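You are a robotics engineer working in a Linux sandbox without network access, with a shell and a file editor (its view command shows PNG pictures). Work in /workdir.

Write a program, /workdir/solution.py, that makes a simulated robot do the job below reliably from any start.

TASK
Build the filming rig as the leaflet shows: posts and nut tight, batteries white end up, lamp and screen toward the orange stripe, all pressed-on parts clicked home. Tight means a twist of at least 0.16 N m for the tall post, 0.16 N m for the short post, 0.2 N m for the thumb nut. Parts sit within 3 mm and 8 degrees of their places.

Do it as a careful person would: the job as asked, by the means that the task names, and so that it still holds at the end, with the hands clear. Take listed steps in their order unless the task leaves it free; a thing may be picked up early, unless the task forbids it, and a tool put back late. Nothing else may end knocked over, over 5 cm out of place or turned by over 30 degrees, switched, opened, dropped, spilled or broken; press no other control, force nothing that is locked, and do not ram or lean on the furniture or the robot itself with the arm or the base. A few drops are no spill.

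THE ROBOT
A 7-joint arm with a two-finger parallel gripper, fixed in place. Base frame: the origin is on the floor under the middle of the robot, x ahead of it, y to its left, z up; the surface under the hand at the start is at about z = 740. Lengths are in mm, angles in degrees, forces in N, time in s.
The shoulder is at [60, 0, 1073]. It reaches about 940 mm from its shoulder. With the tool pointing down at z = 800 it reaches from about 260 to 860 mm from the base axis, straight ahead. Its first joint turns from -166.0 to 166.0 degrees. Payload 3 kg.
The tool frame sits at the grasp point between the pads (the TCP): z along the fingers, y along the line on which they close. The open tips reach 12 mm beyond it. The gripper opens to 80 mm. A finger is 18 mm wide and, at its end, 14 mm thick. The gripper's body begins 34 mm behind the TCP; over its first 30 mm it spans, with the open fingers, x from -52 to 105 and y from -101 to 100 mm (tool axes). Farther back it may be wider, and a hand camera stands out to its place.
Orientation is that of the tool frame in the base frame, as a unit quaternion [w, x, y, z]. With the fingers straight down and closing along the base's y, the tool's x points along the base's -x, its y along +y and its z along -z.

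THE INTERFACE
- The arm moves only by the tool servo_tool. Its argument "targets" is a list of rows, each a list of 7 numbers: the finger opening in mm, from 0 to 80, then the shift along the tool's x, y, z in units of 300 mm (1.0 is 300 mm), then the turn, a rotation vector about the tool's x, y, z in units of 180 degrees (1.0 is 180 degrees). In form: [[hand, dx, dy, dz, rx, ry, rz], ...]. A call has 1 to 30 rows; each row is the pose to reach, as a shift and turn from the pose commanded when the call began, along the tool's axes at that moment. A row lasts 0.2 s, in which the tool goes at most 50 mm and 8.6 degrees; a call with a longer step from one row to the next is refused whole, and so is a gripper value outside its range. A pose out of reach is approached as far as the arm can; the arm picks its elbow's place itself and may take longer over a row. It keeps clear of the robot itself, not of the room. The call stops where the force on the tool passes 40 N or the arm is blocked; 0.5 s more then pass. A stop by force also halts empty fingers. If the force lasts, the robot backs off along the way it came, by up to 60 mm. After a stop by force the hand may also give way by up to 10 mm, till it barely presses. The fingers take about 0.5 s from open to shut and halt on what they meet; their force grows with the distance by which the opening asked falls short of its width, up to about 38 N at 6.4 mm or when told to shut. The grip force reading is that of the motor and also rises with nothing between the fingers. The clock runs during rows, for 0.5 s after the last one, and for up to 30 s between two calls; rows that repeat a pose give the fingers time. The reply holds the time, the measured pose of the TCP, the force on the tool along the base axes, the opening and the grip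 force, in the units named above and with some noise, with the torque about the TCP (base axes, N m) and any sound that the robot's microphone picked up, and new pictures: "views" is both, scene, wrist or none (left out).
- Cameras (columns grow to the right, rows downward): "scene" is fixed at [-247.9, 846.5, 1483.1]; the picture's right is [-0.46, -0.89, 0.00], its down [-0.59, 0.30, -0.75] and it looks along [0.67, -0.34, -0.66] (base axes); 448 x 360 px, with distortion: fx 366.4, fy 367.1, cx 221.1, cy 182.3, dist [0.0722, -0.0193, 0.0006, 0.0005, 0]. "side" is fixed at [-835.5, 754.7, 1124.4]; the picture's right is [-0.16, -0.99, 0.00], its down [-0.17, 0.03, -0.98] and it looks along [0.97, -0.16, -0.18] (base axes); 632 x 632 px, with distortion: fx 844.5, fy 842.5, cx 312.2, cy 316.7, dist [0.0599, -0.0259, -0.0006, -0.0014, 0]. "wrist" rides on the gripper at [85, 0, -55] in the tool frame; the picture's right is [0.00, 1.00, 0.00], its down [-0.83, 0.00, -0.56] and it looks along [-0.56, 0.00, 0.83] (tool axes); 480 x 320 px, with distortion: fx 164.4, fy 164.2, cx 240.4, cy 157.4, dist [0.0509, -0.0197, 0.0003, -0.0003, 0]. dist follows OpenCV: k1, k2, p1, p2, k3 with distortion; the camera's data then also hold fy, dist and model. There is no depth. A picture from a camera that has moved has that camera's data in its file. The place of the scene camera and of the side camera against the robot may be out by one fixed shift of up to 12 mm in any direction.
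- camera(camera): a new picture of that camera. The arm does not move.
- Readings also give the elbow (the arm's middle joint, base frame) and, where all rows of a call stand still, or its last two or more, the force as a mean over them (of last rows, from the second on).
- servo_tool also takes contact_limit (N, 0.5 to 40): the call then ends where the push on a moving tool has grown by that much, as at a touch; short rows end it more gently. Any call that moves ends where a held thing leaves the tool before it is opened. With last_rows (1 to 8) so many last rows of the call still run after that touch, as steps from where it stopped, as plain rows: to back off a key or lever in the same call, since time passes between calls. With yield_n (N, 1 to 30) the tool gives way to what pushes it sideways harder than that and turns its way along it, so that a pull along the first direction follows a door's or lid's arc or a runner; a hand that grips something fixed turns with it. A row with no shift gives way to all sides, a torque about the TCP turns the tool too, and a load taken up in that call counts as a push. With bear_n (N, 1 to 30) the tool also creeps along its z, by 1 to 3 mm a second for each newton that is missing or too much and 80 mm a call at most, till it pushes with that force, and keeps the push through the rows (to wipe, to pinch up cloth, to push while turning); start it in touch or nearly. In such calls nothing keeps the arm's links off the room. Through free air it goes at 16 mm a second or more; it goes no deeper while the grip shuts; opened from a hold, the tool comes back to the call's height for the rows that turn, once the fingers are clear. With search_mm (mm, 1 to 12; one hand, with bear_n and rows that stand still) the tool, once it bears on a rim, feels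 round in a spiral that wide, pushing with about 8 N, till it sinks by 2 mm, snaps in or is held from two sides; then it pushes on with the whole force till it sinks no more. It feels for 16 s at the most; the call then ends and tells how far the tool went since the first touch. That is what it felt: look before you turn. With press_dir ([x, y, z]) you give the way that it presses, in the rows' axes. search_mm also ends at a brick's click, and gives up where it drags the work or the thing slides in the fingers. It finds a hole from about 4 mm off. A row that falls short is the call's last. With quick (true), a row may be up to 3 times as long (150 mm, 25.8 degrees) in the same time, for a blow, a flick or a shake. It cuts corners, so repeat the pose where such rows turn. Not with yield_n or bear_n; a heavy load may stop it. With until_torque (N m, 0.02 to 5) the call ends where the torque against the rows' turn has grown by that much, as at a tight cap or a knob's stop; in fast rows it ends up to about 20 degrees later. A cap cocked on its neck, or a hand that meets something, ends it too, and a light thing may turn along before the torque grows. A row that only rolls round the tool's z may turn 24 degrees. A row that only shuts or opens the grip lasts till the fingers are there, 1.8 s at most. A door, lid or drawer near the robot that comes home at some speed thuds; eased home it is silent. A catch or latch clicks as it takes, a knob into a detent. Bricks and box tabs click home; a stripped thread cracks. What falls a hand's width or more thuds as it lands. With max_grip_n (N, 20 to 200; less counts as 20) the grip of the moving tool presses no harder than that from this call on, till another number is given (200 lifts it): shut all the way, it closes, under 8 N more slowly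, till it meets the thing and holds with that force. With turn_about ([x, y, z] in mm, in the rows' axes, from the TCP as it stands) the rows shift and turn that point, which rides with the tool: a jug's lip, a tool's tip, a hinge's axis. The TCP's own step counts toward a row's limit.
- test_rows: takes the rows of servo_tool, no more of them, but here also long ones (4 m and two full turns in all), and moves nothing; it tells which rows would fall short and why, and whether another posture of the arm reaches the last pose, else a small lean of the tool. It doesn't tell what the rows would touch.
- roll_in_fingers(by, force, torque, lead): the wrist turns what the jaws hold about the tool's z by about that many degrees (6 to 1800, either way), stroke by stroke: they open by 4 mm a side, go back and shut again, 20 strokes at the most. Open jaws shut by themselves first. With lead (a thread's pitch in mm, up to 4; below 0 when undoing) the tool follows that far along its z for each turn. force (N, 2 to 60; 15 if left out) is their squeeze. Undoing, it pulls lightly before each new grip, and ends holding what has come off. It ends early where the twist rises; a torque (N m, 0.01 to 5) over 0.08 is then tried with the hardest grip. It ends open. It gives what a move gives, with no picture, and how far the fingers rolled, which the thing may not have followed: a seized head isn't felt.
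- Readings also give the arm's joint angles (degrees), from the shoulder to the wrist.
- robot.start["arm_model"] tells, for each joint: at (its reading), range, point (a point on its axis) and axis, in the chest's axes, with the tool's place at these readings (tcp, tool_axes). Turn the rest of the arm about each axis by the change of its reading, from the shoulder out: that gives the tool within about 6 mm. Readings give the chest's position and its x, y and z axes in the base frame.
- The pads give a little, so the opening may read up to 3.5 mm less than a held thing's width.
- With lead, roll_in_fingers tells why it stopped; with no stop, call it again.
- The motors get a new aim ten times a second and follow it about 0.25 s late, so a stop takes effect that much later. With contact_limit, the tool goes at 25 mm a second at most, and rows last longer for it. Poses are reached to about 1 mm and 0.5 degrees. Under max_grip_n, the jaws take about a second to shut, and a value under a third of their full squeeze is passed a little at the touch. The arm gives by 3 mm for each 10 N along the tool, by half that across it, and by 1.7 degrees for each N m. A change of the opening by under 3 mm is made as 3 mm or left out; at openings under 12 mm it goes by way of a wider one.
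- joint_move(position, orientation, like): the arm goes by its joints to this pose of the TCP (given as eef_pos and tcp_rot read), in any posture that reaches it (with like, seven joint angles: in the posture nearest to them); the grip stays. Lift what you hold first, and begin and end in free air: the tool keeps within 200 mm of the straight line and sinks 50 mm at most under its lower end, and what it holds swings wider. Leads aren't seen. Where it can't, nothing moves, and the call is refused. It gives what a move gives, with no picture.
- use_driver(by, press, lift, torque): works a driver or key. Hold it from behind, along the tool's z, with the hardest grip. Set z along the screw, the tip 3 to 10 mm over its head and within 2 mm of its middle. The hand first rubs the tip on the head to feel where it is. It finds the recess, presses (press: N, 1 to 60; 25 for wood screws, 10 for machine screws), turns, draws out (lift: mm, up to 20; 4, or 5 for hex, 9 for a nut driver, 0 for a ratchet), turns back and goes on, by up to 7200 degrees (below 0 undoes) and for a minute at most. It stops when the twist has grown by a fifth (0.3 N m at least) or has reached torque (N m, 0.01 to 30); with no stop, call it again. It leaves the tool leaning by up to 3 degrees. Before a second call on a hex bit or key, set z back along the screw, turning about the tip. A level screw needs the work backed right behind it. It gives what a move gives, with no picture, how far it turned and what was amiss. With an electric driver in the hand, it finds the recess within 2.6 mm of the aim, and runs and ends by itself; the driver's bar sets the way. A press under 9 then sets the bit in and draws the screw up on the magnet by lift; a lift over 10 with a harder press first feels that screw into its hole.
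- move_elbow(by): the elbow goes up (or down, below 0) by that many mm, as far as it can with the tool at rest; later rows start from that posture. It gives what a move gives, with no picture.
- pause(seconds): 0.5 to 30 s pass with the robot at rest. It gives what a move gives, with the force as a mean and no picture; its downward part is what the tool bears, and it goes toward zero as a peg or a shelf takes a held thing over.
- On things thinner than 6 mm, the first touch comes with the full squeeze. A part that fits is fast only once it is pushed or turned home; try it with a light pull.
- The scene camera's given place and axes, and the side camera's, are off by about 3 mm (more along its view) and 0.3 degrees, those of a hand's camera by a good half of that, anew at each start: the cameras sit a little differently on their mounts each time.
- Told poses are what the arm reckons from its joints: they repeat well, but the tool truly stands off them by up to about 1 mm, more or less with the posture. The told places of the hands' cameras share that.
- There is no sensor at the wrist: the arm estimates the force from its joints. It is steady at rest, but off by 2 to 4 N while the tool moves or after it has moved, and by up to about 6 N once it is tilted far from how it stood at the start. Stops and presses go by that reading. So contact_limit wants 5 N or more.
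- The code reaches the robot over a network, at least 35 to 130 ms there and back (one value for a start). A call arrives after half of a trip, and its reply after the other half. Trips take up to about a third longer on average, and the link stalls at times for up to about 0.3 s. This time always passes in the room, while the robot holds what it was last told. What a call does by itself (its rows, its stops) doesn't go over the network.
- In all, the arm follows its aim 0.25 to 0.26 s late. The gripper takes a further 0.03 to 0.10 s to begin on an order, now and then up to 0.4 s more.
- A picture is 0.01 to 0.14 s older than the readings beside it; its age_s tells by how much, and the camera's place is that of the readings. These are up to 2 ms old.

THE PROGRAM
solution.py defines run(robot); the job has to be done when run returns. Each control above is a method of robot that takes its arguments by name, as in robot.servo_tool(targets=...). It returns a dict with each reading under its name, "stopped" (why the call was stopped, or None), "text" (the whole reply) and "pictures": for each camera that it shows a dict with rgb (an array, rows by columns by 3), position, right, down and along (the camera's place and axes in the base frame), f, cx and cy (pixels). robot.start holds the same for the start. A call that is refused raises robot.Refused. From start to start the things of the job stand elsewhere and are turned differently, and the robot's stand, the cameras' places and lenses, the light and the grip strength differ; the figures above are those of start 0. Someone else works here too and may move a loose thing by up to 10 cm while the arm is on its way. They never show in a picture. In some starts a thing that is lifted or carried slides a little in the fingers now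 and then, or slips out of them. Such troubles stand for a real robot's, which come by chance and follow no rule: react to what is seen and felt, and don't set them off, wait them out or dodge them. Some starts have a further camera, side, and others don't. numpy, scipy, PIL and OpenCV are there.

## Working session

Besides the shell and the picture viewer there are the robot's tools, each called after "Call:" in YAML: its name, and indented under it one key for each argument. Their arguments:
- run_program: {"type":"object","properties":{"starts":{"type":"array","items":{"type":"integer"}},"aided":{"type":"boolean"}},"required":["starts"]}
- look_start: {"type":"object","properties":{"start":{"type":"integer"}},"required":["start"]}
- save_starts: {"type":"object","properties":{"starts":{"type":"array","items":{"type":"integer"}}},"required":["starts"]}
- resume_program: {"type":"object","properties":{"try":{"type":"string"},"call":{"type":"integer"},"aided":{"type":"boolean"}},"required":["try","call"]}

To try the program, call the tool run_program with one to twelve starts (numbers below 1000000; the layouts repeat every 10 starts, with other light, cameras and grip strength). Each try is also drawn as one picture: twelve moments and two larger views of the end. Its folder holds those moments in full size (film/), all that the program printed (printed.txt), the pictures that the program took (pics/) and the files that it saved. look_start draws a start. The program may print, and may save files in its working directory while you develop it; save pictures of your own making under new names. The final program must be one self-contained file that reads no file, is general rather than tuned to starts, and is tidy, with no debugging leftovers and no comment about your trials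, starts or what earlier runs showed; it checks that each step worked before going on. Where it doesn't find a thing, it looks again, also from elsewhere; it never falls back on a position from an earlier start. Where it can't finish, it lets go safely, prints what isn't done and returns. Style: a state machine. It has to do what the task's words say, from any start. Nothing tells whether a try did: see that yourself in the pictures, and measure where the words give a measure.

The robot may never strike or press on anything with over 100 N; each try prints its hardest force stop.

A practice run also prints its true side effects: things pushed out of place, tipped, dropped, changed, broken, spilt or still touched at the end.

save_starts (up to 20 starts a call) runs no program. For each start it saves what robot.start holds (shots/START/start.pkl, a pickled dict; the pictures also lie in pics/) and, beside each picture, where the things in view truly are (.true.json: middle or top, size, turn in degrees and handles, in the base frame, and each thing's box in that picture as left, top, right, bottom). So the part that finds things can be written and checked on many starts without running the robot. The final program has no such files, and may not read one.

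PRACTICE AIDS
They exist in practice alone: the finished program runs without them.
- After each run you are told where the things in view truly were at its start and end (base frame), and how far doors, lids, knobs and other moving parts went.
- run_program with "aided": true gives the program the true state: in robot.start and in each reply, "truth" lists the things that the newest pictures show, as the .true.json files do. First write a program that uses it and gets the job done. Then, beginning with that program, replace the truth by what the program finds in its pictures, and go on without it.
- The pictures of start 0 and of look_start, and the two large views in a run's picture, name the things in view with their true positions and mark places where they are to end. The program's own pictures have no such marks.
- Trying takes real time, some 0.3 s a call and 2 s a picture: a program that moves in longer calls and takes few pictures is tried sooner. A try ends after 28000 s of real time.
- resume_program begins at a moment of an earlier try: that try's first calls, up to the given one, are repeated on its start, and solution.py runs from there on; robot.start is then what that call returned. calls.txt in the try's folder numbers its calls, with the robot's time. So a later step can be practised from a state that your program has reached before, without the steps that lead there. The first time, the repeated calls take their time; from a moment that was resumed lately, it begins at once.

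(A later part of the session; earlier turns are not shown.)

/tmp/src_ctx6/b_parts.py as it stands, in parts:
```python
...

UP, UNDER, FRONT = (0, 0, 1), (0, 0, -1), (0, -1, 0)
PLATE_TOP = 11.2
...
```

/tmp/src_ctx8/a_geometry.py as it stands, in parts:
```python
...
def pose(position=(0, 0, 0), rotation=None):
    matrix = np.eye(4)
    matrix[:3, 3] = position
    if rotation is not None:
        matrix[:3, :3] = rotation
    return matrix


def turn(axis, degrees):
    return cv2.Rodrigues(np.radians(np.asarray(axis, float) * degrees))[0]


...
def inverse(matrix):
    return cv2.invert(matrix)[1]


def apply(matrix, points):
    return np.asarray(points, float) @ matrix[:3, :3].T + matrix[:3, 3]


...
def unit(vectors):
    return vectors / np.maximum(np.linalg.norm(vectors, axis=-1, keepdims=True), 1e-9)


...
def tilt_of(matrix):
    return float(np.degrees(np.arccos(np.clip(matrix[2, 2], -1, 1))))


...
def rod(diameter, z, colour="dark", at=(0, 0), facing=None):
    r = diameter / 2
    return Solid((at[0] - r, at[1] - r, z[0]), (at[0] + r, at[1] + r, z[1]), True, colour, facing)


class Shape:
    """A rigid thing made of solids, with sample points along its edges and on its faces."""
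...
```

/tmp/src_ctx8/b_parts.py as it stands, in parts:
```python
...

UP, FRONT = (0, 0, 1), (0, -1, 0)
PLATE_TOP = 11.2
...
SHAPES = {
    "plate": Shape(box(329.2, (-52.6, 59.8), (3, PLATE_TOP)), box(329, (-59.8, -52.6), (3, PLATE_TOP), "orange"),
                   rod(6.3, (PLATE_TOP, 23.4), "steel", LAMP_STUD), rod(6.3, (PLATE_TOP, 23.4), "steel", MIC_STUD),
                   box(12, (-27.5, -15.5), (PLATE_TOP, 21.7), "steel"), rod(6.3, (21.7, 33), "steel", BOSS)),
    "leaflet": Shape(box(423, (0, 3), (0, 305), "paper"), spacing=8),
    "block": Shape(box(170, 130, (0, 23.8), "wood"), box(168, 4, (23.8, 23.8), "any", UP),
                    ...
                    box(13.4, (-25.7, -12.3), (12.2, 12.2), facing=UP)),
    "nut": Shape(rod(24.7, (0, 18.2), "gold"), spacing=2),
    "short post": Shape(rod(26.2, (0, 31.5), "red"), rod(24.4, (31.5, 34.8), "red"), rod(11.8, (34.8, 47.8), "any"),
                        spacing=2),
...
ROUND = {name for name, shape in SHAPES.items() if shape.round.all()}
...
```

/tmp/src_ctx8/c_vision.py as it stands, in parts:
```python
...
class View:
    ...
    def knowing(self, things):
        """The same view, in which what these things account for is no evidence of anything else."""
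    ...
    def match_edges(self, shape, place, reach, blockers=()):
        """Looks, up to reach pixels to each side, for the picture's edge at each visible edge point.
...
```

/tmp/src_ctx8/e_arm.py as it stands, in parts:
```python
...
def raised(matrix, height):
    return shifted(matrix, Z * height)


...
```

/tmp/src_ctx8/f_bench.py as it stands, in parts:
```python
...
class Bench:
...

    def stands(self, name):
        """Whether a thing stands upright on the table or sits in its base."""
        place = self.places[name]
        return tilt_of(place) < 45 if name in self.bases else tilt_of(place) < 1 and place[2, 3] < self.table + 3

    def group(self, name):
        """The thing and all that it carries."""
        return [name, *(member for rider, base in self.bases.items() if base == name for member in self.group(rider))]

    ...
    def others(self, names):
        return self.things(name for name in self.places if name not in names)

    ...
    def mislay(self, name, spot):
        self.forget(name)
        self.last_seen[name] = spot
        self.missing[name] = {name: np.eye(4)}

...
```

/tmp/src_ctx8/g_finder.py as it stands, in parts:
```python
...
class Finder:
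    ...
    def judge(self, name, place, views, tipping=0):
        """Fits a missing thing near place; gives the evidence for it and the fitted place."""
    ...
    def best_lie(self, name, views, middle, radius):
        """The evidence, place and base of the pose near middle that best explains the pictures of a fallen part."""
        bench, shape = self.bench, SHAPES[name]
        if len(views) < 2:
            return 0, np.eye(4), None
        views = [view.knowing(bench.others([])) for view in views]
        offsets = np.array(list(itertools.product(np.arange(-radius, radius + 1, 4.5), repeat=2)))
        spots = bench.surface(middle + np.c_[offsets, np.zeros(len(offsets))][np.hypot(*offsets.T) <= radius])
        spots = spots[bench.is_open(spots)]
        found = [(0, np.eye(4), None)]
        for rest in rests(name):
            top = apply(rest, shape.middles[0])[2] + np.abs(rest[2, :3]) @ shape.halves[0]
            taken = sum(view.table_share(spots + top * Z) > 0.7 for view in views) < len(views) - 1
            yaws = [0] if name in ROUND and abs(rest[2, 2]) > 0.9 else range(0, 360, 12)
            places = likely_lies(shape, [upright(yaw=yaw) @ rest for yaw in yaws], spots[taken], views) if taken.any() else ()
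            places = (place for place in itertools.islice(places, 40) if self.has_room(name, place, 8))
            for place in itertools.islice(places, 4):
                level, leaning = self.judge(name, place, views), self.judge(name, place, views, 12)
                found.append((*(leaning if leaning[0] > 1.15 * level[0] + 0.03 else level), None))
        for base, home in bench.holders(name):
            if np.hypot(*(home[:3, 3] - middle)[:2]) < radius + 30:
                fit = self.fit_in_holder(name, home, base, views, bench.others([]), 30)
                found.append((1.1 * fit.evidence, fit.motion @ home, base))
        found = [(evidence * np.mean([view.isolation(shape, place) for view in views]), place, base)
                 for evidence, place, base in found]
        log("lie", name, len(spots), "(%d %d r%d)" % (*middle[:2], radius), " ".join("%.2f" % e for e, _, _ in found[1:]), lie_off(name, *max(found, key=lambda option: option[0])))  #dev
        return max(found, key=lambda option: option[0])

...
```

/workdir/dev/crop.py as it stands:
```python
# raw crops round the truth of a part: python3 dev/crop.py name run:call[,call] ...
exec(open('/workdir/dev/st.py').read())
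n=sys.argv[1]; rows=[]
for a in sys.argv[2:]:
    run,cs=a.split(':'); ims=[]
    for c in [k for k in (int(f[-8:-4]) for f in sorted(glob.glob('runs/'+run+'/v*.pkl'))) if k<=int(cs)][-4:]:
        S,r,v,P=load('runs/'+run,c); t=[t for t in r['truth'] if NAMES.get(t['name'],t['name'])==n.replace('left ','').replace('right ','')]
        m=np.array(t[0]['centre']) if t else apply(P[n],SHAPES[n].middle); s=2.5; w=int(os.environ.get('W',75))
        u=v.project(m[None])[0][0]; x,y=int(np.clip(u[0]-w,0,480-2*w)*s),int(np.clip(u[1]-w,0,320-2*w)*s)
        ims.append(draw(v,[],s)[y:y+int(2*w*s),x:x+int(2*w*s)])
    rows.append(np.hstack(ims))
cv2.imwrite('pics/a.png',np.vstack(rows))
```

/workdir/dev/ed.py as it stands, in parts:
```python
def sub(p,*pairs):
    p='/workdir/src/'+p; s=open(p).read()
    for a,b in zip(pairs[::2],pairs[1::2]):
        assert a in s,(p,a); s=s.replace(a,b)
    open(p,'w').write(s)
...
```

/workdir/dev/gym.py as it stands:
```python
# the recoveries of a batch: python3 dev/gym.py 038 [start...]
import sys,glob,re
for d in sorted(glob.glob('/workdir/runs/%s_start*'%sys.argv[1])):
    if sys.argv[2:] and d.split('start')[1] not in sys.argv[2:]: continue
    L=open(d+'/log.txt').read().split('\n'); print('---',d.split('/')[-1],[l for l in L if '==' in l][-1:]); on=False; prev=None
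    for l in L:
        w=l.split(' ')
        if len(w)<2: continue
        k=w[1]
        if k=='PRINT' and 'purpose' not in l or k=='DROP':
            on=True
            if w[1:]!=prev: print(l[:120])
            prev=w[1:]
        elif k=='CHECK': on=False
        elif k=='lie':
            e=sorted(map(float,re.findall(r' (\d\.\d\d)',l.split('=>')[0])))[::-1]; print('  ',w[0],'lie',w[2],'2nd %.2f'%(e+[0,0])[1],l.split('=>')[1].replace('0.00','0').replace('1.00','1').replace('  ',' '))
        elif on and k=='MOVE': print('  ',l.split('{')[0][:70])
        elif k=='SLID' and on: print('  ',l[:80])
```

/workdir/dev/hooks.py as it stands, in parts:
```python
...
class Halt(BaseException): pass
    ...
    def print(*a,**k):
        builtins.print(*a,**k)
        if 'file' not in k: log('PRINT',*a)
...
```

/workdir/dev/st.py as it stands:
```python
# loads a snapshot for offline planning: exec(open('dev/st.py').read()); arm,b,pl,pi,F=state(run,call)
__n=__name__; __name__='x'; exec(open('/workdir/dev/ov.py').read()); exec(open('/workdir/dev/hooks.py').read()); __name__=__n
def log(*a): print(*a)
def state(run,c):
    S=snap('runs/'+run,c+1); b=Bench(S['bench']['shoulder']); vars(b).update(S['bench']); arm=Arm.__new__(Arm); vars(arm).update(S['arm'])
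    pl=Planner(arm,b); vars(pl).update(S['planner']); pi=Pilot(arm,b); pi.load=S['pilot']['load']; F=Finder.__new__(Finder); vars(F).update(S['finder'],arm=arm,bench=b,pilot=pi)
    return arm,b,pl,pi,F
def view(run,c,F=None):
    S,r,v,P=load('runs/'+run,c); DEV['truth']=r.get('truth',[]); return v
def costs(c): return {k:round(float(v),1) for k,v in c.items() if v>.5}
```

```bash
cd /workdir; export OMP_NUM_THREADS=1 OPENBLAS_NUM_THREADS=1; cat dev/ov.py | head -30; cat > dev/nut.py <<'E'
exec(open('/workdir/dev/st.py').read())
import re
cases=[]
for f in sorted(glob.glob('runs/0[34]*/log.txt')):
    for l in open(f):
        m=re.match(r'#(\d+) lie nut \d+ \(.* r34\).*=> (\d\.\d\d) up\((\S+) (\S+) (\S+)\) at\((\d+) (\d+) (\d+)\).*ERR\((\S+) (\S+) ([-\d.]+)(?: t(\d+)/(\d+))?\)',l)
        if m and abs(float(m[9]))<6: cases.append((f[5:-8],int(m[1]),np.array(m.group(6,7,8),float),int(m[12] or 0)))
models={'plain':SHAPES['nut'],
 'hole':Shape(rod(24.7,(0,18.2),'gold'),rod(6.5,(0,0),'any',facing=(0,0,-1)),spacing=2)}
for d,h in ((22,16.5),(21,16.2),(22.5,17)):
    models['c%g'%d]=Shape(rod(24.7,(0,h),'gold'),rod(d,(h,18.2),'gold'),rod(6.5,(0,0),'any',facing=(0,0,-1)),spacing=2)
HOLE=Shape(rod(24.7,(0,18.2),'gold'),spacing=2)
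for run,c,mid,t in cases:
    vs=[k for k in (int(f[-8:-4]) for f in sorted(glob.glob('runs/'+run+'/v*.pkl'))) if k<=c][-4:]
    arm,b,pl,pi,F=state(run,vs[0]); V=[view(run,k) for k in vs]; b.mislay('nut',mid); log=lambda *a:0
    SHAPES['nut']=models['plain']; e,P,_=F.best_lie('nut',V,mid,12); V=[v.knowing(b.others([])) for v in V]
    flip=pose((0,0,18.2),turn(X,180)); Ps=[P,P@flip]
    if t in(0,180) and abs(tilt_of(P)-t)>90: Ps=Ps[::-1]
    out=[]
    for k,m in models.items():
        SHAPES['nut']=m; out.append('%s %.2f/%.2f'%(k,*(F.judge('nut',p,V)[0] for p in Ps)))
    hs=[]
    for p in Ps:
        n=0;s=0
        for v in V:
            pts,sl,o,w=v.match_edges(models['hole'],p,1.5); k=np.linalg.norm(pts-p[:3,3],axis=1)<5
            n+=w[k,1].sum(); s+=w[k,0].sum()
        hs.append('%.0f/%.0f'%(s,n))
    print(run[:3],run[-2:],c,'t',t,' '.join(out),hs)
E
python3 dev/nut.py
```

```text
# overlay of the model (from the snapshot before the picture) on saved views: python3 dev/ov.py run call[:name] ...
exec(open('/workdir/dev/data.py').read())
def snap(d,c):
    fs=[f for f in sorted(glob.glob(d+'/s*.pkl'),key=os.path.getmtime) if int(os.path.basename(f)[1:5])<c]; return pickle.load(open(fs[-1],'rb'))
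def load(d,c):
    S=snap(d,c); r=pickle.load(open('%s/v%04d.pkl'%(d,c),'rb')); v=View(r,S['finder']['mount'],cast_of(d),TINT); P=dict(S['bench']['places'])
    if S['pilot']['load']: P[S['pilot']['load'][0]]=v.tool@S['pilot']['load'][1]
    elif S['state']=='CARRY': P[S['move']['name']]=v.tool@inverse(S['move']['grasp'])
    return S,r,v,P
if __name__=='__main__':
    ims=[]
    for a in sys.argv[1:]:
        if '_start' in a: d='runs/'+a; continue
        c,n=(a.split(':')+[None])[:2]; S,r,v,P=load(d,int(c)); s=4 if n else 1.5
        raw=draw(v,[],s); im=draw(v,[(SHAPES[k],p) for k,p in P.items()],s) if n else raw
        if n:
            u=v.project(apply(P[n],SHAPES[n].middle)[None])[0][0]; x,y=int(np.clip(u[0]-55,0,370)*s),int(np.clip(u[1]-55,0,210)*s)
            im=np.vstack([raw[y:y+440,x:x+440],im[y:y+440,x:x+440]])
        ims.append(im)
    if not n:
        while len(ims)%2: ims.append(ims[0]*0)
        cv2.imwrite('pics/a.png',np.vstack([np.hstack(ims[i:i+2]) for i in range(0,len(ims),2)]))
    else: cv2.imwrite('pics/a.png',np.hstack(ims))
040 76 213 t 90 plain 0.45/0.42 hole 0.43/0.40 c22 0.39/0.29 c21 0.35/0.31 c22.5 0.37/0.32 ['18/21', '0/21']
040 76 241 t 0 plain 0.47/0.46 hole 0.47/0.40 c22 0.40/0.36 c21 0.38/0.35 c22.5 0.45/0.39 ['0/0', '14/52']
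043 91 414 t 0 plain 0.43/0.43 hole 0.43/0.37 c22 0.36/0.37 c21 0.30/0.36 c22.5 0.42/0.39 ['0/0', '17/52']
043 92 419 t 0 plain 0.45/0.44 hole 0.45/0.37 c22 0.43/0.36 c21 0.39/0.35 c22.5 0.44/0.38 ['0/0', '4/52']
043 94 307 t 0 plain 0.43/0.42 hole 0.43/0.37 c22 0.36/0.36 c21 0.32/0.36 c22.5 0.40/0.37 ['0/0', '16/52']
043 95 332 t 0 plain 0.48/0.47 hole 0.48/0.42 c22 0.41/0.39 c21 0.35/0.36 c22.5 0.44/0.41 ['0/0', '20/52']
043 97 389 t 88 plain 0.57/0.51 hole 0.53/0.48 c22 0.35/0.50 c21 0.34/0.51 c22.5 0.39/0.54 ['0/11', '26/33']
043 97 417 t 180 plain 0.38/0.40 hole 0.38/0.40 c22 0.45/0.17 c21 0.45/0.15 c22.5 0.46/0.18 ['52/52', '0/0']
043 97 797 t 88 plain 0.58/0.58 hole 0.57/0.50 c22 0.51/0.45 c21 0.48/0.44 c22.5 0.50/0.47 ['7/10', '10/27']
043 97 816 t 180 plain 0.28/0.27 hole 0.29/0.27 c22 0.34/0.14 c21 0.35/0.12 c22.5 0.33/0.15 ['42/51', '0/0']
043 97 824 t 180 plain 0.41/0.39 hole 0.42/0.39 c22 0.47/0.18 c21 0.47/0.16 c22.5 0.44/0.21 ['48/51', '0/0']
043 97 853 t 180 plain 0.49/0.52 hole 0.46/0.52 c22 0.48/0.23 c21 0.46/0.21 c22.5 0.49/0.26 ['52/52', '0/0']
043 97 877 t 180 plain 0.40/0.42 hole 0.38/0.42 c22 0.42/0.16 c21 0.44/0.17 c22.5 0.42/0.19 ['52/52', '0/0']
043 97 930 t 180 plain 0.49/0.52 hole 0.46/0.52 c22 0.49/0.23 c21 0.48/0.23 c22.5 0.49/0.27 ['48/52', '0/0']
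043 97 958 t 180 plain 0.40/0.41 hole 0.40/0.41 c22 0.43/0.17 c21 0.45/0.16 c22.5 0.44/0.18 ['52/52', '0/0']
043 97 1011 t 180 plain 0.49/0.50 hole 0.45/0.50 c22 0.49/0.23 c21 0.49/0.21 c22.5 0.48/0.27 ['50/52', '0/0']
043 97 1039 t 180 plain 0.47/0.49 hole 0.44/0.49 c22 0.46/0.23 c21 0.45/0.21 c22.5 0.49/0.26 ['50/52', '0/0']
043 97 1067 t 180 plain 0.48/0.52 hole 0.44/0.52 c22 0.48/0.23 c21 0.46/0.22 c22.5 0.49/0.26 ['51/52', '0/0']
043 97 1107 t 180 plain 0.47/0.51 hole 0.45/0.51 c22 0.47/0.24 c21 0.46/0.22 c22.5 0.48/0.27 ['52/52', '0/0']
```

```bash
cd /workdir; export OMP_NUM_THREADS=1 OPENBLAS_NUM_THREADS=1; sed -i 's/((22,16.5),(21,16.2),(22.5,17))/((22.6,17.1),(23,17.2),(23.4,17.4))/' dev/nut.py; python3 dev/nut.py | cut -d' ' -f1-5,10-15
```

```text
040 76 213 t 90 c22.6 0.37/0.32 c23 0.39/0.33 c23.4 0.40/0.33
040 76 241 t 0 c22.6 0.45/0.39 c23 0.50/0.40 c23.4 0.52/0.39
043 91 414 t 0 c22.6 0.44/0.39 c23 0.47/0.40 c23.4 0.50/0.37
043 92 419 t 0 c22.6 0.46/0.40 c23 0.51/0.40 c23.4 0.54/0.40
043 94 307 t 0 c22.6 0.41/0.37 c23 0.44/0.37 c23.4 0.47/0.37
043 95 332 t 0 c22.6 0.45/0.42 c23 0.48/0.41 c23.4 0.51/0.41
043 97 389 t 88 c22.6 0.41/0.54 c23 0.43/0.54 c23.4 0.47/0.55
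043 97 417 t 180 c22.6 0.45/0.17 c23 0.45/0.20 c23.4 0.41/0.26
043 97 797 t 88 c22.6 0.50/0.47 c23 0.48/0.48 c23.4 0.50/0.53
043 97 816 t 180 c22.6 0.32/0.15 c23 0.31/0.19 c23.4 0.26/0.21
043 97 824 t 180 c22.6 0.44/0.22 c23 0.43/0.27 c23.4 0.38/0.33
043 97 853 t 180 c22.6 0.49/0.27 c23 0.49/0.33 c23.4 0.47/0.39
043 97 877 t 180 c22.6 0.43/0.19 c23 0.43/0.23 c23.4 0.40/0.27
043 97 930 t 180 c22.6 0.49/0.28 c23 0.49/0.33 c23.4 0.48/0.40
043 97 958 t 180 c22.6 0.44/0.20 c23 0.44/0.21 c23.4 0.40/0.26
043 97 1011 t 180 c22.6 0.49/0.28 c23 0.49/0.32 c23.4 0.47/0.37
043 97 1039 t 180 c22.6 0.49/0.27 c23 0.49/0.32 c23.4 0.45/0.38
043 97 1067 t 180 c22.6 0.49/0.27 c23 0.49/0.32 c23.4 0.47/0.40
043 97 1107 t 180 c22.6 0.49/0.27 c23 0.48/0.32 c23.4 0.47/0.39
```

```bash
cd /workdir; python3 dev/gym.py 043 90 93 98 | cut -c1-150 | head -120
```

```text
--- 043_start90 ['#547 == FINISH tall post real 796s sim 1187']
#91 DROP tall post row 1 foot 44 w 0.0
   #103 lie tall 2nd 0.24  0.28 up(-0 1 0) at(377 752 754) ERR(-0.0 0.6 -1.5 t86/90)
   #111 lie tall 2nd 0.25  0.25 up(-0 1 0) at(375 752 754) ERR(-2.1 1.2 -1.5 t86/90)
   #111 MOVE NUDGE tall post (0, 0, 0) lean 89 
   #130 lie tall 2nd 0.06  0.09 up(0 1 0) at(338 739 754) ERR(-28.7 -13.0 0.5 t90/90)
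   #138 lie tall 2nd 0.26  0.27 up(-0 1 -0) at(367 752 754) ERR(0.5 -0.5 0.5 t90/90)
   #146 lie tall 2nd 0.23  0.24 up(-0 1 0) at(364 752 754) ERR(-2.6 -0.0 0.5 t90/90)
   #146 MOVE NUDGE tall post (0, 0, 0) lean 90 
   #167 lie tall 2nd 0.10  0.11 up(0 1 0) at(324 739 754) ERR(-25.1 -13.3 0.5 t91/90)
   #175 lie tall 2nd 0.18  0.27 up(0 1 -0) at(350 751 754) ERR(0.7 -0.6 0.5 t91/90)
   #183 lie tall 2nd 0.22  0.22 up(-0 1 0) at(346 752 754) ERR(-3.0 0.1 0.5 t91/90)
   #183 MOVE NUDGE tall post (0, 0, 0) lean 90 
   #201 lie tall 2nd 0.11  0.12 up(-0 1 -0) at(302 745 754) ERR(-29.0 -13.0 0.5 t90/90)
   #209 lie tall 2nd 0.19  0.28 up(0 1 -0) at(331 757 754) ERR(0.2 -0.7 0.5 t90/90)
   #217 lie tall 2nd 0.20  0.25 up(0 1 -0) at(331 757 754) ERR(-0.5 -0.7 0.5 t90/90)
   #217 MOVE NUDGE tall post (0, 0, 0) lean 89 
   #232 lie tall 2nd 0.05  0.14 up(0 1 0) at(291 743 754) ERR(-30.6 -15.5 0.5 t90/90)
   #240 lie tall 2nd 0.19  0.28 up(-0 1 0.05) at(320 757 755) ERR(-2.3 -0.7 2.4 t90/87)
   #248 lie tall 2nd 0.24  0.26 up(-0 1 -0) at(320 758 754) ERR(-2.5 0.1 0.5 t90/90)
   #248 MOVE NUDGE tall post (0, 0, 0) lean 91 
   #263 lie tall 2nd 0.06  0.15 up(0 1 -0) at(282 740 754) ERR(-29.0 -16.4 0.5 t91/90)
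   #271 lie tall 2nd 0.23  0.28 up(-0 1 -0) at(310 756 754) ERR(-0.6 -0.0 0.5 t91/90)
   #279 lie tall 2nd 0.25  0.29 up(-0 1 -0) at(311 756 754) ERR(-0.4 -0.0 0.5 t91/90)
   #279 MOVE NUDGE tall post (0, 0, 0) lean 90 
   #295 lie tall 2nd 0.04  0.13 up(-0 1 -0) at(278 737 754) ERR(-29.1 -18.9 0.5 t91/90)
   #303 lie tall 2nd 0.24  0.28 up(-0 1 -0) at(307 756 754) ERR(-0.1 -0.2 0.5 t91/90)
   #311 lie tall 2nd 0.22  0.26 up(-0 1 -0) at(307 755 754) ERR(-0.5 -0.8 0.5 t91/90)
   #311 MOVE NUDGE tall post (0, 0, 0) lean 90 
   #328 lie tall 2nd 0.05  0.11 up(0 1 0) at(274 735 754) ERR(-31.9 -21.1 0.5 t91/90)
   #336 lie tall 2nd 0.25  0.25 up(-0 1 -0) at(303 757 754) ERR(-2.6 0.6 0.5 t91/90)
   #344 lie tall 2nd 0.24  0.27 up(-0 1 -0) at(305 755 754) ERR(-0.7 -0.6 0.5 t91/90)
   #344 MOVE NUDGE tall post (0, 0, 0) lean 90 
   #362 lie tall 2nd 0.06  0.12 up(0 1 0) at(270 737 754) ERR(-25.0 -16.6 0.5 t90/90)
   #370 lie tall 2nd 0.27  0.31 up(-0 1 -0) at(296 754 754) ERR(0.5 -0.4 0.5 t90/90)
   #378 lie tall 2nd 0.26  0.26 up(-0 1 -0) at(295 753 754) ERR(0.1 -0.7 0.5 t90/90)
   #378 MOVE NUDGE tall post (0, 0, 0) lean 90 
   #394 lie tall 2nd 0.08  0.13 up(-0 1 -0) at(268 725 754) ERR(-22.7 -24.4 0.5 t90/90)
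   #402 lie tall 2nd 0.32  0.34 up(-0 1 -0) at(291 749 754) ERR(0.4 -0.3 0.5 t90/90)
   #410 lie tall 2nd 0.30  0.30 up(-0 1 -0) at(290 748 754) ERR(-0.6 -0.7 0.5 t90/90)
   #410 MOVE NUDGE tall post (0, 0, 0) lean 90 
   #426 lie tall 2nd 0.07  0.14 up(0 1 0) at(258 729 754) ERR(-31.9 -20.3 0.5 t90/90)
   #434 lie tall 2nd 0.17  0.34 up(0 1 -0.03) at(290 748 754) ERR(0.4 -0.9 0.9 t90/92)
   #442 lie tall 2nd 0.27  0.28 up(-0 1 -0) at(290 748 754) ERR(-0.2 -0.7 0.5 t90/90)
   #442 MOVE NUDGE tall post (0, 0, 0) lean 90 
   #461 lie tall 2nd 0.07  0.10 up(0 1 -0) at(251 729 754) ERR(-37.9 -20.0 0.5 t90/90)
   #469 lie tall 2nd 0.30  0.41 up(-0 1 -0) at(289 749 754) ERR(0.3 -0.4 0.5 t90/90)
   #477 lie tall 2nd 0.26  0.27 up(-0 1 -0) at(289 748 754) ERR(-0.3 -0.6 0.5 t90/90)
#477 PRINT tall post, plan: no way to go on was found
   #491 lie tall 2nd 0.26  0.28 up(-0 1 -0) at(289 748 754) ERR(-0.2 -0.5 0.5 t90/90)
   #505 lie tall 2nd 0.27  0.29 up(-0 1 -0) at(289 748 754) ERR(-0.2 -0.8 0.5 t90/90)
   #519 lie tall 2nd 0.27  0.30 up(-0 1 -0) at(289 749 754) ERR(-0.2 -0.5 0.5 t90/90)
   #533 lie tall 2nd 0.27  0.29 up(-0 1 -0) at(289 748 754) ERR(-0.1 -0.7 0.5 t90/90)
   #547 lie tall 2nd 0.29  0.30 up(-0 1 -0) at(289 748 754) ERR(-0.1 -0.6 0.5 t90/90)
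#547 PRINT Not done: tall post, short post, cradle, nut, lamp, holder, left battery, right battery, filter, cover, phone
--- 043_start93 ['#657 == FINISH tall post real 957s sim 1458']
#55 DROP tall post row 1 foot 43 w 0.0
   #67 lie tall 2nd 0.22  0.23 up(-0 1 -0) at(365 701 764) ERR(3.4 -2.8 3.2 t76/90)
   #75 lie tall 2nd 0.15  0.18 up(-0 1 0) at(375 697 764) ERR(13.0 -7.3 3.2 t76/90)
   #83 lie tall 2nd 0.03  0.05 up(-0 1 -0) at(226 806 765) ERR(-135.9 101.8 4.2 t76/90)
   #89 lie tall 2nd 0.22  0.22 up(0 1 -0) at(654 666 753) ERR(292.3 -37.9 -8.0 t76/90)
   #97 lie tall 2nd 0.08  0.10 up(0 1 -0) at(334 612 772) ERR(-27.7 -91.6 11.0 t76/90)
   #103 lie tall 2nd 0.08  0.08 up(-0.02 -0.16 0.99) at(148 946 782) ERR(-213.6 241.5 21.1 t76/9)
   #111 lie tall 2nd 0.16  0.18 up(-0.13 -0.02 -0.99) at(402 649 785) ERR(39.8 -54.8 24.5 t76/173)
   #119 lie tall 2nd 0.16  0.17 up(0 1 -0) at(375 688 764) ERR(12.6 -15.7 3.2 t76/90)
   #127 lie tall 2nd 0.18  0.27 up(-0 1 0.08) at(361 709 756) ERR(-0.6 5.5 -4.9 t76/86)
   #135 lie tall 2nd 0.13  0.14 up(-0 1 -0) at(379 686 764) ERR(17.5 -18.4 3.2 t76/90)
   #143 lie tall 2nd 0.02  0.02 up(-0 1 0) at(-56 529 753) ERR(-418.5 -174.6 -8.0 t76/90)
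   #147 lie tall 2nd 0.04  0.05 up(0 1 0) at(55 992 753) ERR(-307.3 287.8 -8.0 t76/90)
   #153 lie tall 2nd 0.14  0.14 up(0 1 -0) at(564 501 764) ERR(202.2 -203.5 3.2 t76/90)
   #162 lie tall 2nd 0.09  0.10 up(-0 0 -1) at(592 482 788) ERR(229.5 -222.4 26.6 t76/180)
   #170 lie tall 2nd 0.01  0.03 up(0 -0 1) at(491 386 776) ERR(128.9 -317.9 15.4 t76/0)
   #178 lie tall 2nd 0.00  0.08 up(0 -0 1) at(-43 836 776) ERR(-405.1 132.2 15.4 t76/0)
   #187 lie tall 2nd 0.02  0.03 up(0 1 -0) at(175 283 753) ERR(-187.3 -421.0 -8.0 t76/90)
   #195 lie tall 2nd 0.06  0.06 up(-0.09 -0.11 -0.99) at(600 472 791) ERR(238.1 -231.8 30.2 t76/172)
#227 PRINT tall post, plan: not found: tall post
   #240 lie tall 2nd 0.24  0.26 up(-0 1 -0) at(364 702 764) ERR(2.3 -1.9 3.2 t76/90)
   #248 lie tall 2nd 0.17  0.23 up(-0 0.99 0.10) at(362 709 756) ERR(-0.4 4.6 -4.9 t76/84)
#248 PRINT tall post, plan: no way to go on was found
   #260 lie tall 2nd 0.13  0.16 up(0 1 -0) at(372 699 764) ERR(9.8 -5.4 3.2 t76/90)
   #268 lie tall 2nd 0.17  0.26 up(0 1 0.06) at(351 711 760) ERR(-10.8 7.2 -1.3 t76/87)
   #276 lie tall 2nd 0.18  0.21 up(-0 1 0.06) at(361 709 756) ERR(-0.9 5.0 -4.7 t76/87)
   #284 lie tall 2nd 0.03  0.04 up(-0 1 -0) at(227 806 765) ERR(-134.9 102.3 4.2 t76/90)
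   #290 lie tall 2nd 0.20  0.21 up(0 1 -0) at(666 655 753) ERR(303.9 -49.5 -8.0 t76/90)
   #299 lie tall 2nd 0.07  0.09 up(0 0 -1) at(321 621 795) ERR(-40.7 -82.8 34.4 t76/180)
   #305 lie tall 2nd 0.07  0.07 up(0 -0 1) at(266 819 860) ERR(-95.8 114.6 99.2 t76/0)
   #314 lie tall 2nd 0.14  0.15 up(-0 1 0) at(409 630 764) ERR(47.5 -74.4 3.2 t76/90)
   #322 lie tall 2nd 0.14  0.17 up(-0 0 -1) at(384 652 788) ERR(22.4 -52.5 26.6 t76/180)
   #330 lie tall 2nd 0.14  0.15 up(0 1 -0) at(370 689 764) ERR(8.5 -14.7 3.2 t76/90)
   #338 lie tall 2nd 0.14  0.18 up(-0 1 0) at(371 699 764) ERR(8.9 -5.3 3.2 t76/90)
   #346 lie tall 2nd 0.02  0.02 up(0 1 0) at(-6 478 753) ERR(-368.1 -225.8 -8.0 t76/90)
   #350 lie tall 2nd 0.09  0.10 up(0 1 -0) at(38 990 753) ERR(-324.0 286.1 -8.0 t76/90)
   #356 lie tall 2nd 0.14  0.15 up(0 -0 -1) at(597 484 788) ERR(235.2 -220.0 26.6 t76/180)
   #364 lie tall 2nd 0.10  0.13 up(-0 -0 -1) at(593 483 788) ERR(231.2 -221.5 26.6 t76/180)
   #372 lie tall 2nd 0.02  0.04 up(-0 0 1) at(495 372 776) ERR(133.4 -332.2 15.4 t76/0)
   #380 lie tall 2nd 0.03  0.03 up(0 1 -0) at(-196 685 753) ERR(-557.9 -18.9 -8.0 t76/90)
   #389 lie tall 2nd 0.03  0.03 up(0 1 -0) at(129 328 753) ERR(-232.6 -375.8 -8.0 t76/90)
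   #397 lie tall 2nd 0.05  0.07 up(0 -0 -1) at(557 405 821) ERR(195.4 -299.5 60.5 t76/180)
#429 PRINT tall post, plan: not found: tall post
   #439 lie tall 2nd 0.15  0.25 up(-0 0.98 -0.22) at(350 713 758) ERR(-11.9 9.3 -3.3 t76/102)
   #447 lie tall 2nd 0.15  0.17 up(0 1 0) at(370 700 764) ERR(7.6 -4.5 3.2 t76/90)
   #455 lie tall 2nd 0.18  0.24 up(0 1 0.07) at(361 709 757) ERR(-1.0 4.7 -4.2 t76/86)
#455 PRINT tall post, plan: no way to go on was found
   #468 lie tall 2nd 0.17  0.25 up(-0 1 0.06) at(361 709 756) ERR(-1.1 5.0 -4.6 t76/86)
   #481 lie tall 2nd 0.13  0.17 up(0 1 -0) at(369 700 764) ERR(7.5 -3.7 3.2 t76/90)
   #489 lie tall 2nd 0.17  0.25 up(0 1 -0.06) at(350 712 760) ERR(-11.9 7.9 -0.9 t76/94)
   #497 lie tall 2nd 0.14  0.16 up(-0 1 0) at(374 698 764) ERR(12.2 -6.1 3.2 t76/90)
   #505 lie tall 2nd 0.17  0.19 up(-0 1 0) at(357 712 753) ERR(-4.9 8.2 -8.0 t76/90)
   #513 lie tall 2nd 0.13  0.17 up(-0 1 -0) at(366 701 764) ERR(4.3 -2.8 3.2 t76/90)
   #521 lie tall 2nd 0.03  0.05 up(-0 1 -0) at(229 807 765) ERR(-133.2 102.6 4.2 t76/90)
   #527 lie tall 2nd 0.17  0.17 up(0 1 -0) at(675 646 753) ERR(313.0 -58.4 -8.0 t76/90)
   #535 lie tall 2nd 0.08  0.08 up(0.05 0.10 -0.99) at(347 624 774) ERR(-14.8 -79.5 12.8 t76/174)
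   #541 lie tall 2nd 0.07  0.08 up(0 -0 1) at(266 819 860) ERR(-96.1 115.3 99.2 t76/0)
   #549 lie tall 2nd 0.14  0.15 up(-0 1 0) at(392 628 764) ERR(29.9 -76.1 3.2 t76/90)
   #557 lie tall 2nd 0.14  0.16 up(0 -0 -1) at(372 657 788) ERR(10.3 -47.3 26.6 t76/180)
   #565 lie tall 2nd 0.17  0.19 up(0 1 0) at(365 703 764) ERR(3.3 -1.5 3.2 t76/90)
   #573 lie tall 2nd 0.13  0.15 up(-0 1 0) at(378 696 764) ERR(16.4 -7.7 3.2 t76/90)
   #581 lie tall 2nd 0.02  0.03 up(0 -0 -1) at(45 423 776) ERR(-316.8 -281.5 15.4 t76/180)
   #585 lie tall 2nd 0.10  0.10 up(-0 1 0) at(46 1001 753) ERR(-315.7 296.5 -8.0 t76/90)
   #591 lie tall 2nd 0.12  0.13 up(0 1 -0) at(613 495 764) ERR(250.6 -208.7 3.2 t76/90)
```

```bash
cd /workdir; export OMP_NUM_THREADS=1 OPENBLAS_NUM_THREADS=1; python3 - <<'E'
exec(open('dev/ed.py').read())
sub('b_parts.py','''    "nut": Shape(rod(24.7, (0, 18.2), "gold"), spacing=2),
''','''    "nut": Shape(rod(24.7, (0, 17.2), "gold"), rod(23, (17.2, 18.2), "gold"), rod(6.5, (0, 0), "any", facing=UNDER),
                 spacing=2),
''','UP, FRONT = (0, 0, 1), (0, -1, 0)','UP, UNDER, FRONT = (0, 0, 1), (0, 0, -1), (0, -1, 0)')
E
python3 dev/mk.py dev; head -5 dev/data.py | cut -c1-200; python3 dev/gym.py 043 98 | cut -c1-120 | head -8; W=62 python3 dev/crop.py "tall post" 043_start90:111 043_start93:75 043_start98:75
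```

```text
import sys,glob,pickle,time,os
for _f in sorted(glob.glob('/workdir/src/[a-z]_*.py')): exec(compile(open(_f).read(),_f,'exec'))
def log(*a,**k): pass
NAMES={'rig plate':'plate','phone cradle':'cradle','smartphone':'phone','lamp filter':'filter','thumb nut':'nut','video lamp':'lamp','battery cover':'cover','top clamp':'clamp','microphone holder':'ho
def readings(d): return [pickle.load(open(f,'rb')) for f in sorted(glob.glob(d+'/v*.pkl'))]
--- 043_start98 ['#425 == FINISH tall post real 678s sim 801']
#58 DROP tall post row 0 foot 43 w 0.0
   #70 lie tall 2nd 0.32  0.38 up(0 1 0.07) at(388 732 756) ERR(-2.4 2.7 -3.6 t78/86)
   #78 lie tall 2nd 0.18  0.24 up(0 1 0) at(389 731 753) ERR(-1.2 1.6 -6.6 t78/90)
#78 PRINT tall post, plan: no way to go on was found
   #91 lie tall 2nd 0.17  0.20 up(-0 1 -0) at(385 733 753) ERR(-5.2 4.2 -6.6 t78/90)
   #97 lie tall 2nd 0.19  0.30 up(-0 1 -0) at(386 731 753) ERR(-3.5 2.1 -6.6 t78/90)
   #105 lie tall 2nd 0.19  0.20 up(-0 1 0) at(387 734 753) ERR(-3.4 4.8 -6.6 t78/90)
```

View /workdir/pics/a.png

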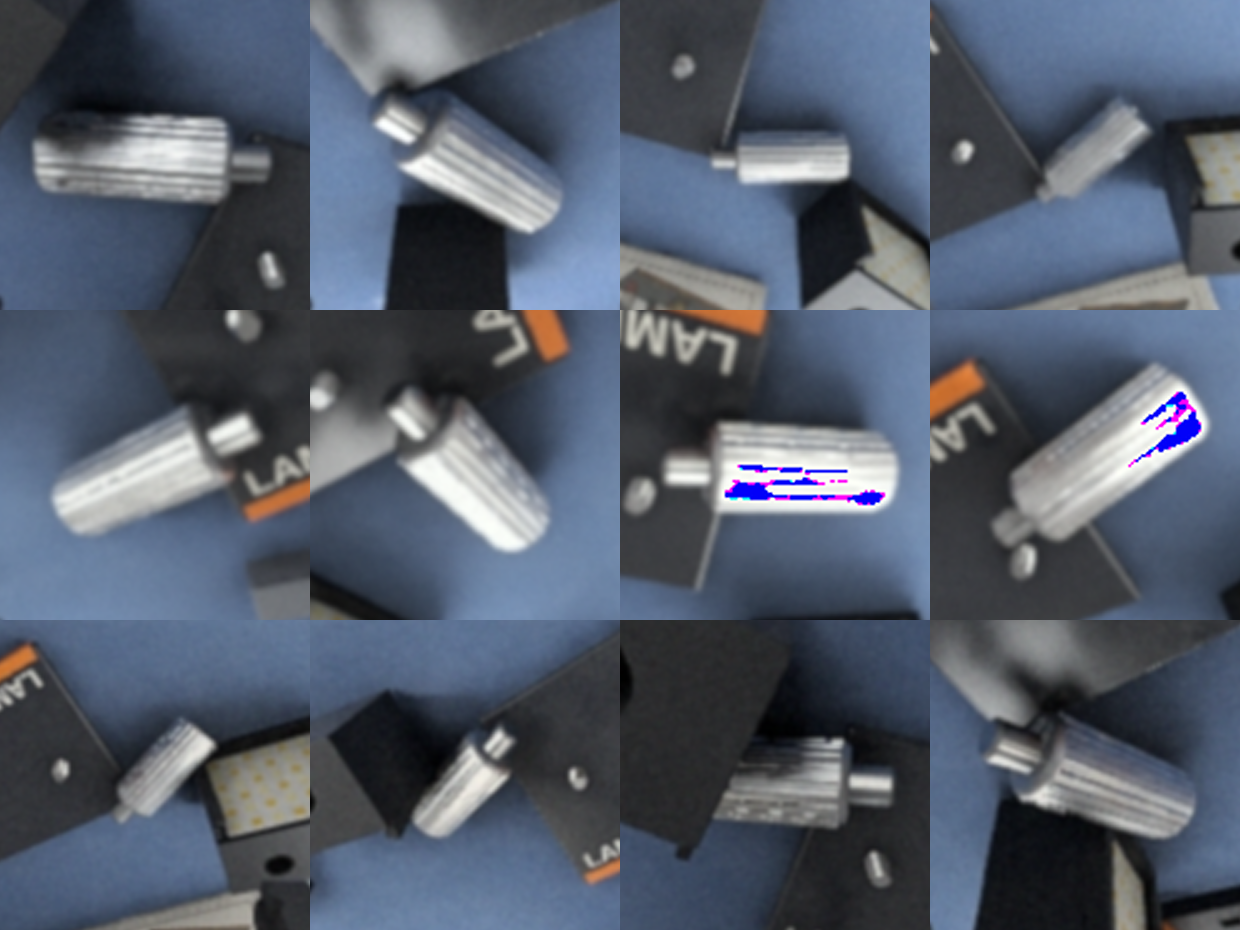

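```bash
cd /workdir; export OMP_NUM_THREADS=1 OPENBLAS_NUM_THREADS=1; cat dev/mc.py; python3 - <<'E'
exec(open('dev/ed.py').read())
sub('g_finder.py','''            for place in itertools.islice(places, 4):
                level, leaning = self.judge(name, place, views), self.judge(name, place, views, 12)
                found.append((*(leaning if leaning[0] > 1.15 * level[0] + 0.03 else level), None))
''','''            found += [(*self.judge(name, place, views), None) for place in itertools.islice(places, 4)]
        for _, level, _ in sorted(found[1:], key=lambda option: -option[0])[:4]:
            for evidence, place in (self.judge(name, start, views, 8) for start in bench.leanings(name, level)):
                found.append((0.87 * evidence - 0.02, place, None))
''')
sub('f_bench.py','''    def stands(self, name):''','''    def leanings(self, name, place):
        """The place, and the places in which the part would lean from there with one side up on something."""
        shape, found = SHAPES[name], [place]
        axes = [np.cross(Z, axis) for axis in place[:3, :3].T if abs(axis[2]) < 0.5]
        if name in ROUND and abs(place[2, 2]) < 0.5:
            axes = axes[-1:]
        for axis, tilt in itertools.product(axes, (-25, -12, 12, 25)):
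            pivot = pose(apply(place, shape.middle))
            tipped = pivot @ pose(rotation=turn(unit(axis), tilt)) @ inverse(pivot) @ place
            found.append(raised(tipped, self.table - apply(tipped, shape.cloud)[:, 2].min()))
        return found

    def stands(self, name):''')
E
python3 dev/lies.py 043 "name=tall post" | cut -c1-1500; grep -A3 -i "tal" /tmp/lies0.txt | grep -o "^[A-Z ]*\|^ [a-z ]*:\|tal[0-9]*\(([^)]*)\)\?" | tr '\n' ' ' | cut -c1-2500
```

```text
# Monte Carlo of the planner on dropped parts, from real snapshots: python3 dev/mc.py N seed [names...]
exec(open('/workdir/dev/st.py').read()); import multiprocessing as mp
def log(*a): pass
def settle(n,G,z):
    r=max(rests(n),key=lambda r:-abs(r[2,2]-G[2,2]) if n in ROUND else r[2,:3]@G[2,:3])
    if n in ROUND: R=np.eye(3) if r[2,2]>.9 else turn(X,180) if r[2,2]<-.9 else turn(Z,angle_of(G[:3,2])+90)@turn(X,90)
    else: R=Rotation.align_vectors([Z],[G[:3,:3]@r[2,:3]])[0].as_matrix()@G[:3,:3]
    return shifted(SHAPES[n].laid(R),(*G[:2,3],z))
def make(case):
    f,seed=case; rng=np.random.default_rng(seed); run=f.split('/')[1]; S=pickle.load(open(f,'rb')); n=S['move']['name']; arm,b,pl,pi,F=state(run,S['call'])
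    o=b.places[n][:3,3].copy(); g=S['move']['goal'][:3,3]; b.forget(n); RS=rests(n)
    for k in range(500):
        rest=RS[rng.integers(n in IN_SLOTS or n=='microphone' or 'battery' in n,len(RS))]; p=o+(g-o)*rng.uniform(0,1)**2*.9+rng.normal(0,35,3)
        for z in (0,PLATE_TOP+.1,23.9):
            P=upright(0,0,b.table+z,rng.uniform(0,360))@rest; P=shifted(P,(p-apply(P,SHAPES[n].middle))*(1,1,0)); m=apply(P,SHAPES[n].middle)
            if abs(b.surface(m[None])[0,2]-b.table-z)<1 and b.is_open(m[None])[0] and min(b.gaps(SHAPES[n],[P]).values())>-.2: b.put(n,P); return n,arm,b,pl,z
def work(case):
    n,arm,b,pl,z=make(case); out=[]; t=time.time(); P=b.places[n]; head='%s %s up%s z%.0f r%.0f'%(case,n,P[2,:3].round().astype(int),z,arm.radius(P[:3,3])); near={k:round(float(v)) for k,v in b.gaps(SHAPES[n],[P]).items() if v<20}
    for k in range(9):
        m=pl.toward_mounting(n) or pl.toward_mounting(n)
        if not m: return n,0,head+' %s %s'%(near,out),time.time()-t
        P=b.places[m.name]; L=lambda T:np.degrees(np.arccos(-T[2,2])); out.append(m.kind.name[:2]+('' if m.name==n else ':'+m.name[:5])+(' %d %.0f>%.0f'%(m.grip.point[0],L(P@m.grasp),L(m.goal@m.grasp)) if os.environ.get('V') else ''))
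        if m.kind is Kind.MOUNT: return n,1,head+str(out),time.time()-t
        if m.kind is Kind.DRAG: b.move(m.name,dragged(P,m.grasp[:3,3],m.goal[:3,3]-P[:3,3],pl.handles(m.name)[1])[-1]@inverse(P))
        elif m.kind is Kind.TURN: b.put(m.name,settle(m.name,m.goal,b.table))
        elif m.kind is Kind.NUDGE:
            b.forget(n); c=apply(m.goal,SHAPES[n].middle); b.put(n,settle(n,m.goal,b.surface(c[None])[0,2]))
        else: b.put(m.name,m.goal)
    return n,0,head+' loop %s'%out,time.time()-t
if __name__=='__main__':
    fs={}
    for f in sorted(glob.glob('runs/040*/s*_CARRY.pkl')+glob.glob('runs/039_start6[014789]/s*_CARRY.pkl')):
        m=pickle.load(open(f,'rb'))['move']
        if m['kind']=='MOUNT': fs.setdefault(m['name'],[]).append(f)
    rng=np.random.default_rng(int(sys.argv[2])); C=[(fs[n][rng.integers(len(fs[n]))],int(rng.integers(1e4))) for n in sys.argv[3:] or [n for n in STEPS if n not in('phone','right battery')] for k in range(int(sys.argv[1]))]
    R=[]
    for r in mp.get_context('fork').Pool(2).imap(work,C):
        R.append(r)
        if not r[1] or os.environ.get('V'): print(r[2].replace('runs/','').replace('_CARRY.pkl',''),flush=True)
    print({n:'%d/%d %.0fs'%(sum(r[1] for r in R if r[0]==n),sum(r[0]==n for r in R),np.mean([r[3] for r in R if r[0]==n])) for n in dict.fromkeys(r[0] for r in R)})
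SEEK time 3.4
 true : tal25 tal27 tal27 tal27 tal27 tal28 tal29 tal29 tal30 tal31 tal32 tal33 tal40 tal49 tal52 tal56 tal56 tal64
 false: tal31(043_97#68) tal24(043_93#89) tal23(043_93#290) tal18 tal18 tal17 tal16 tal15 tal15 tal15 tal15 tal15 tal14 tal13 tal13 tal13 tal11 tal10
 wrong: tal28(043_93#67 e2 t76/94) tal29(043_93#240 e2 t76/94) tal20(043_93#268 e13 t76/106) tal32(043_93#439 e2 t76/92) tal20(043_93#489 e14 t76/90)
EXAMINE time 3.0
 true : tal17 tal21 tal22 tal22 tal24 tal24 tal25 tal25 tal25 tal26 tal26 tal26 tal27 tal27 tal27 tal28 tal28 tal28 tal28 tal28 tal29 tal29 tal30 tal30 tal32 tal38 tal40 tal41 tal41 tal42 tal44 tal45 tal47 tal48 tal54 tal62 tal64 tal68
 false: tal20(043_98#287) tal19 tal18 tal17 tal17 tal17 tal17 tal17 tal16 tal16 tal16 tal15 tal15 tal15 tal14 tal14 tal14 tal14 tal13 tal13 tal13 tal12 tal12 tal12 tal12 tal12 tal12 tal11 tal11 tal11 tal10 tal10 tal10 tal10
 wrong: tal20(043_93#75 e8 t76/90) tal17(043_93#127 e9 t76/90) tal20(043_93#135 e19 t76/75) tal20(043_93#248 e6 t76/97) tal11(043_93#260 e16 t76/90) tal17(043_93#276 e15 t76/90) tal17(043_93#338 e7 t76/90) tal13(043_93#447 e19 t76/90) tal17(043_93#455 e10 t76/90) tal16(043_93#468 e9 t76/90) tal16(043_93#481 e9 t76/90) tal16(043_93#497 e9 t76/93) tal18(043_93#505 e12 t76/90) tal17(043_93#565 e17 t76/90) tal15(043_93#573 e8 t76/71) tal25(043_98#78 e3 t78/94) tal20(043_98#91 e9 t78/90) tal25(043_98#105 e4 t78/101) tal22(043_98#132 e4 t78/96)
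 true : tal35 tal37 tal49 tal52 tal56 tal56 tal64  false: tal19 tal17 tal15 tal15 tal13 tal13 tal13 tal11  wrong: tal29(043_98#97 e8 t78/90) tal29(043_98#124 e8 t78/90) EXAMINE   true : tal23 tal24 tal26 tal26 tal32 tal38 tal40 tal41 tal41 tal42 tal44 tal45 tal47 tal48 tal54 tal62 tal64 tal68  false: tal20(043_98#287) tal19 tal18 tal18 tal17 tal16 tal16 tal15 tal15 tal15 tal14 tal14 tal13 tal13 tal13 tal13 tal12 tal11  wrong: tal20(043_98#91 e9 t78/90) tal19(043_98#105 e12 t78/90) tal22(043_98#118 e8 t78/90) 
```

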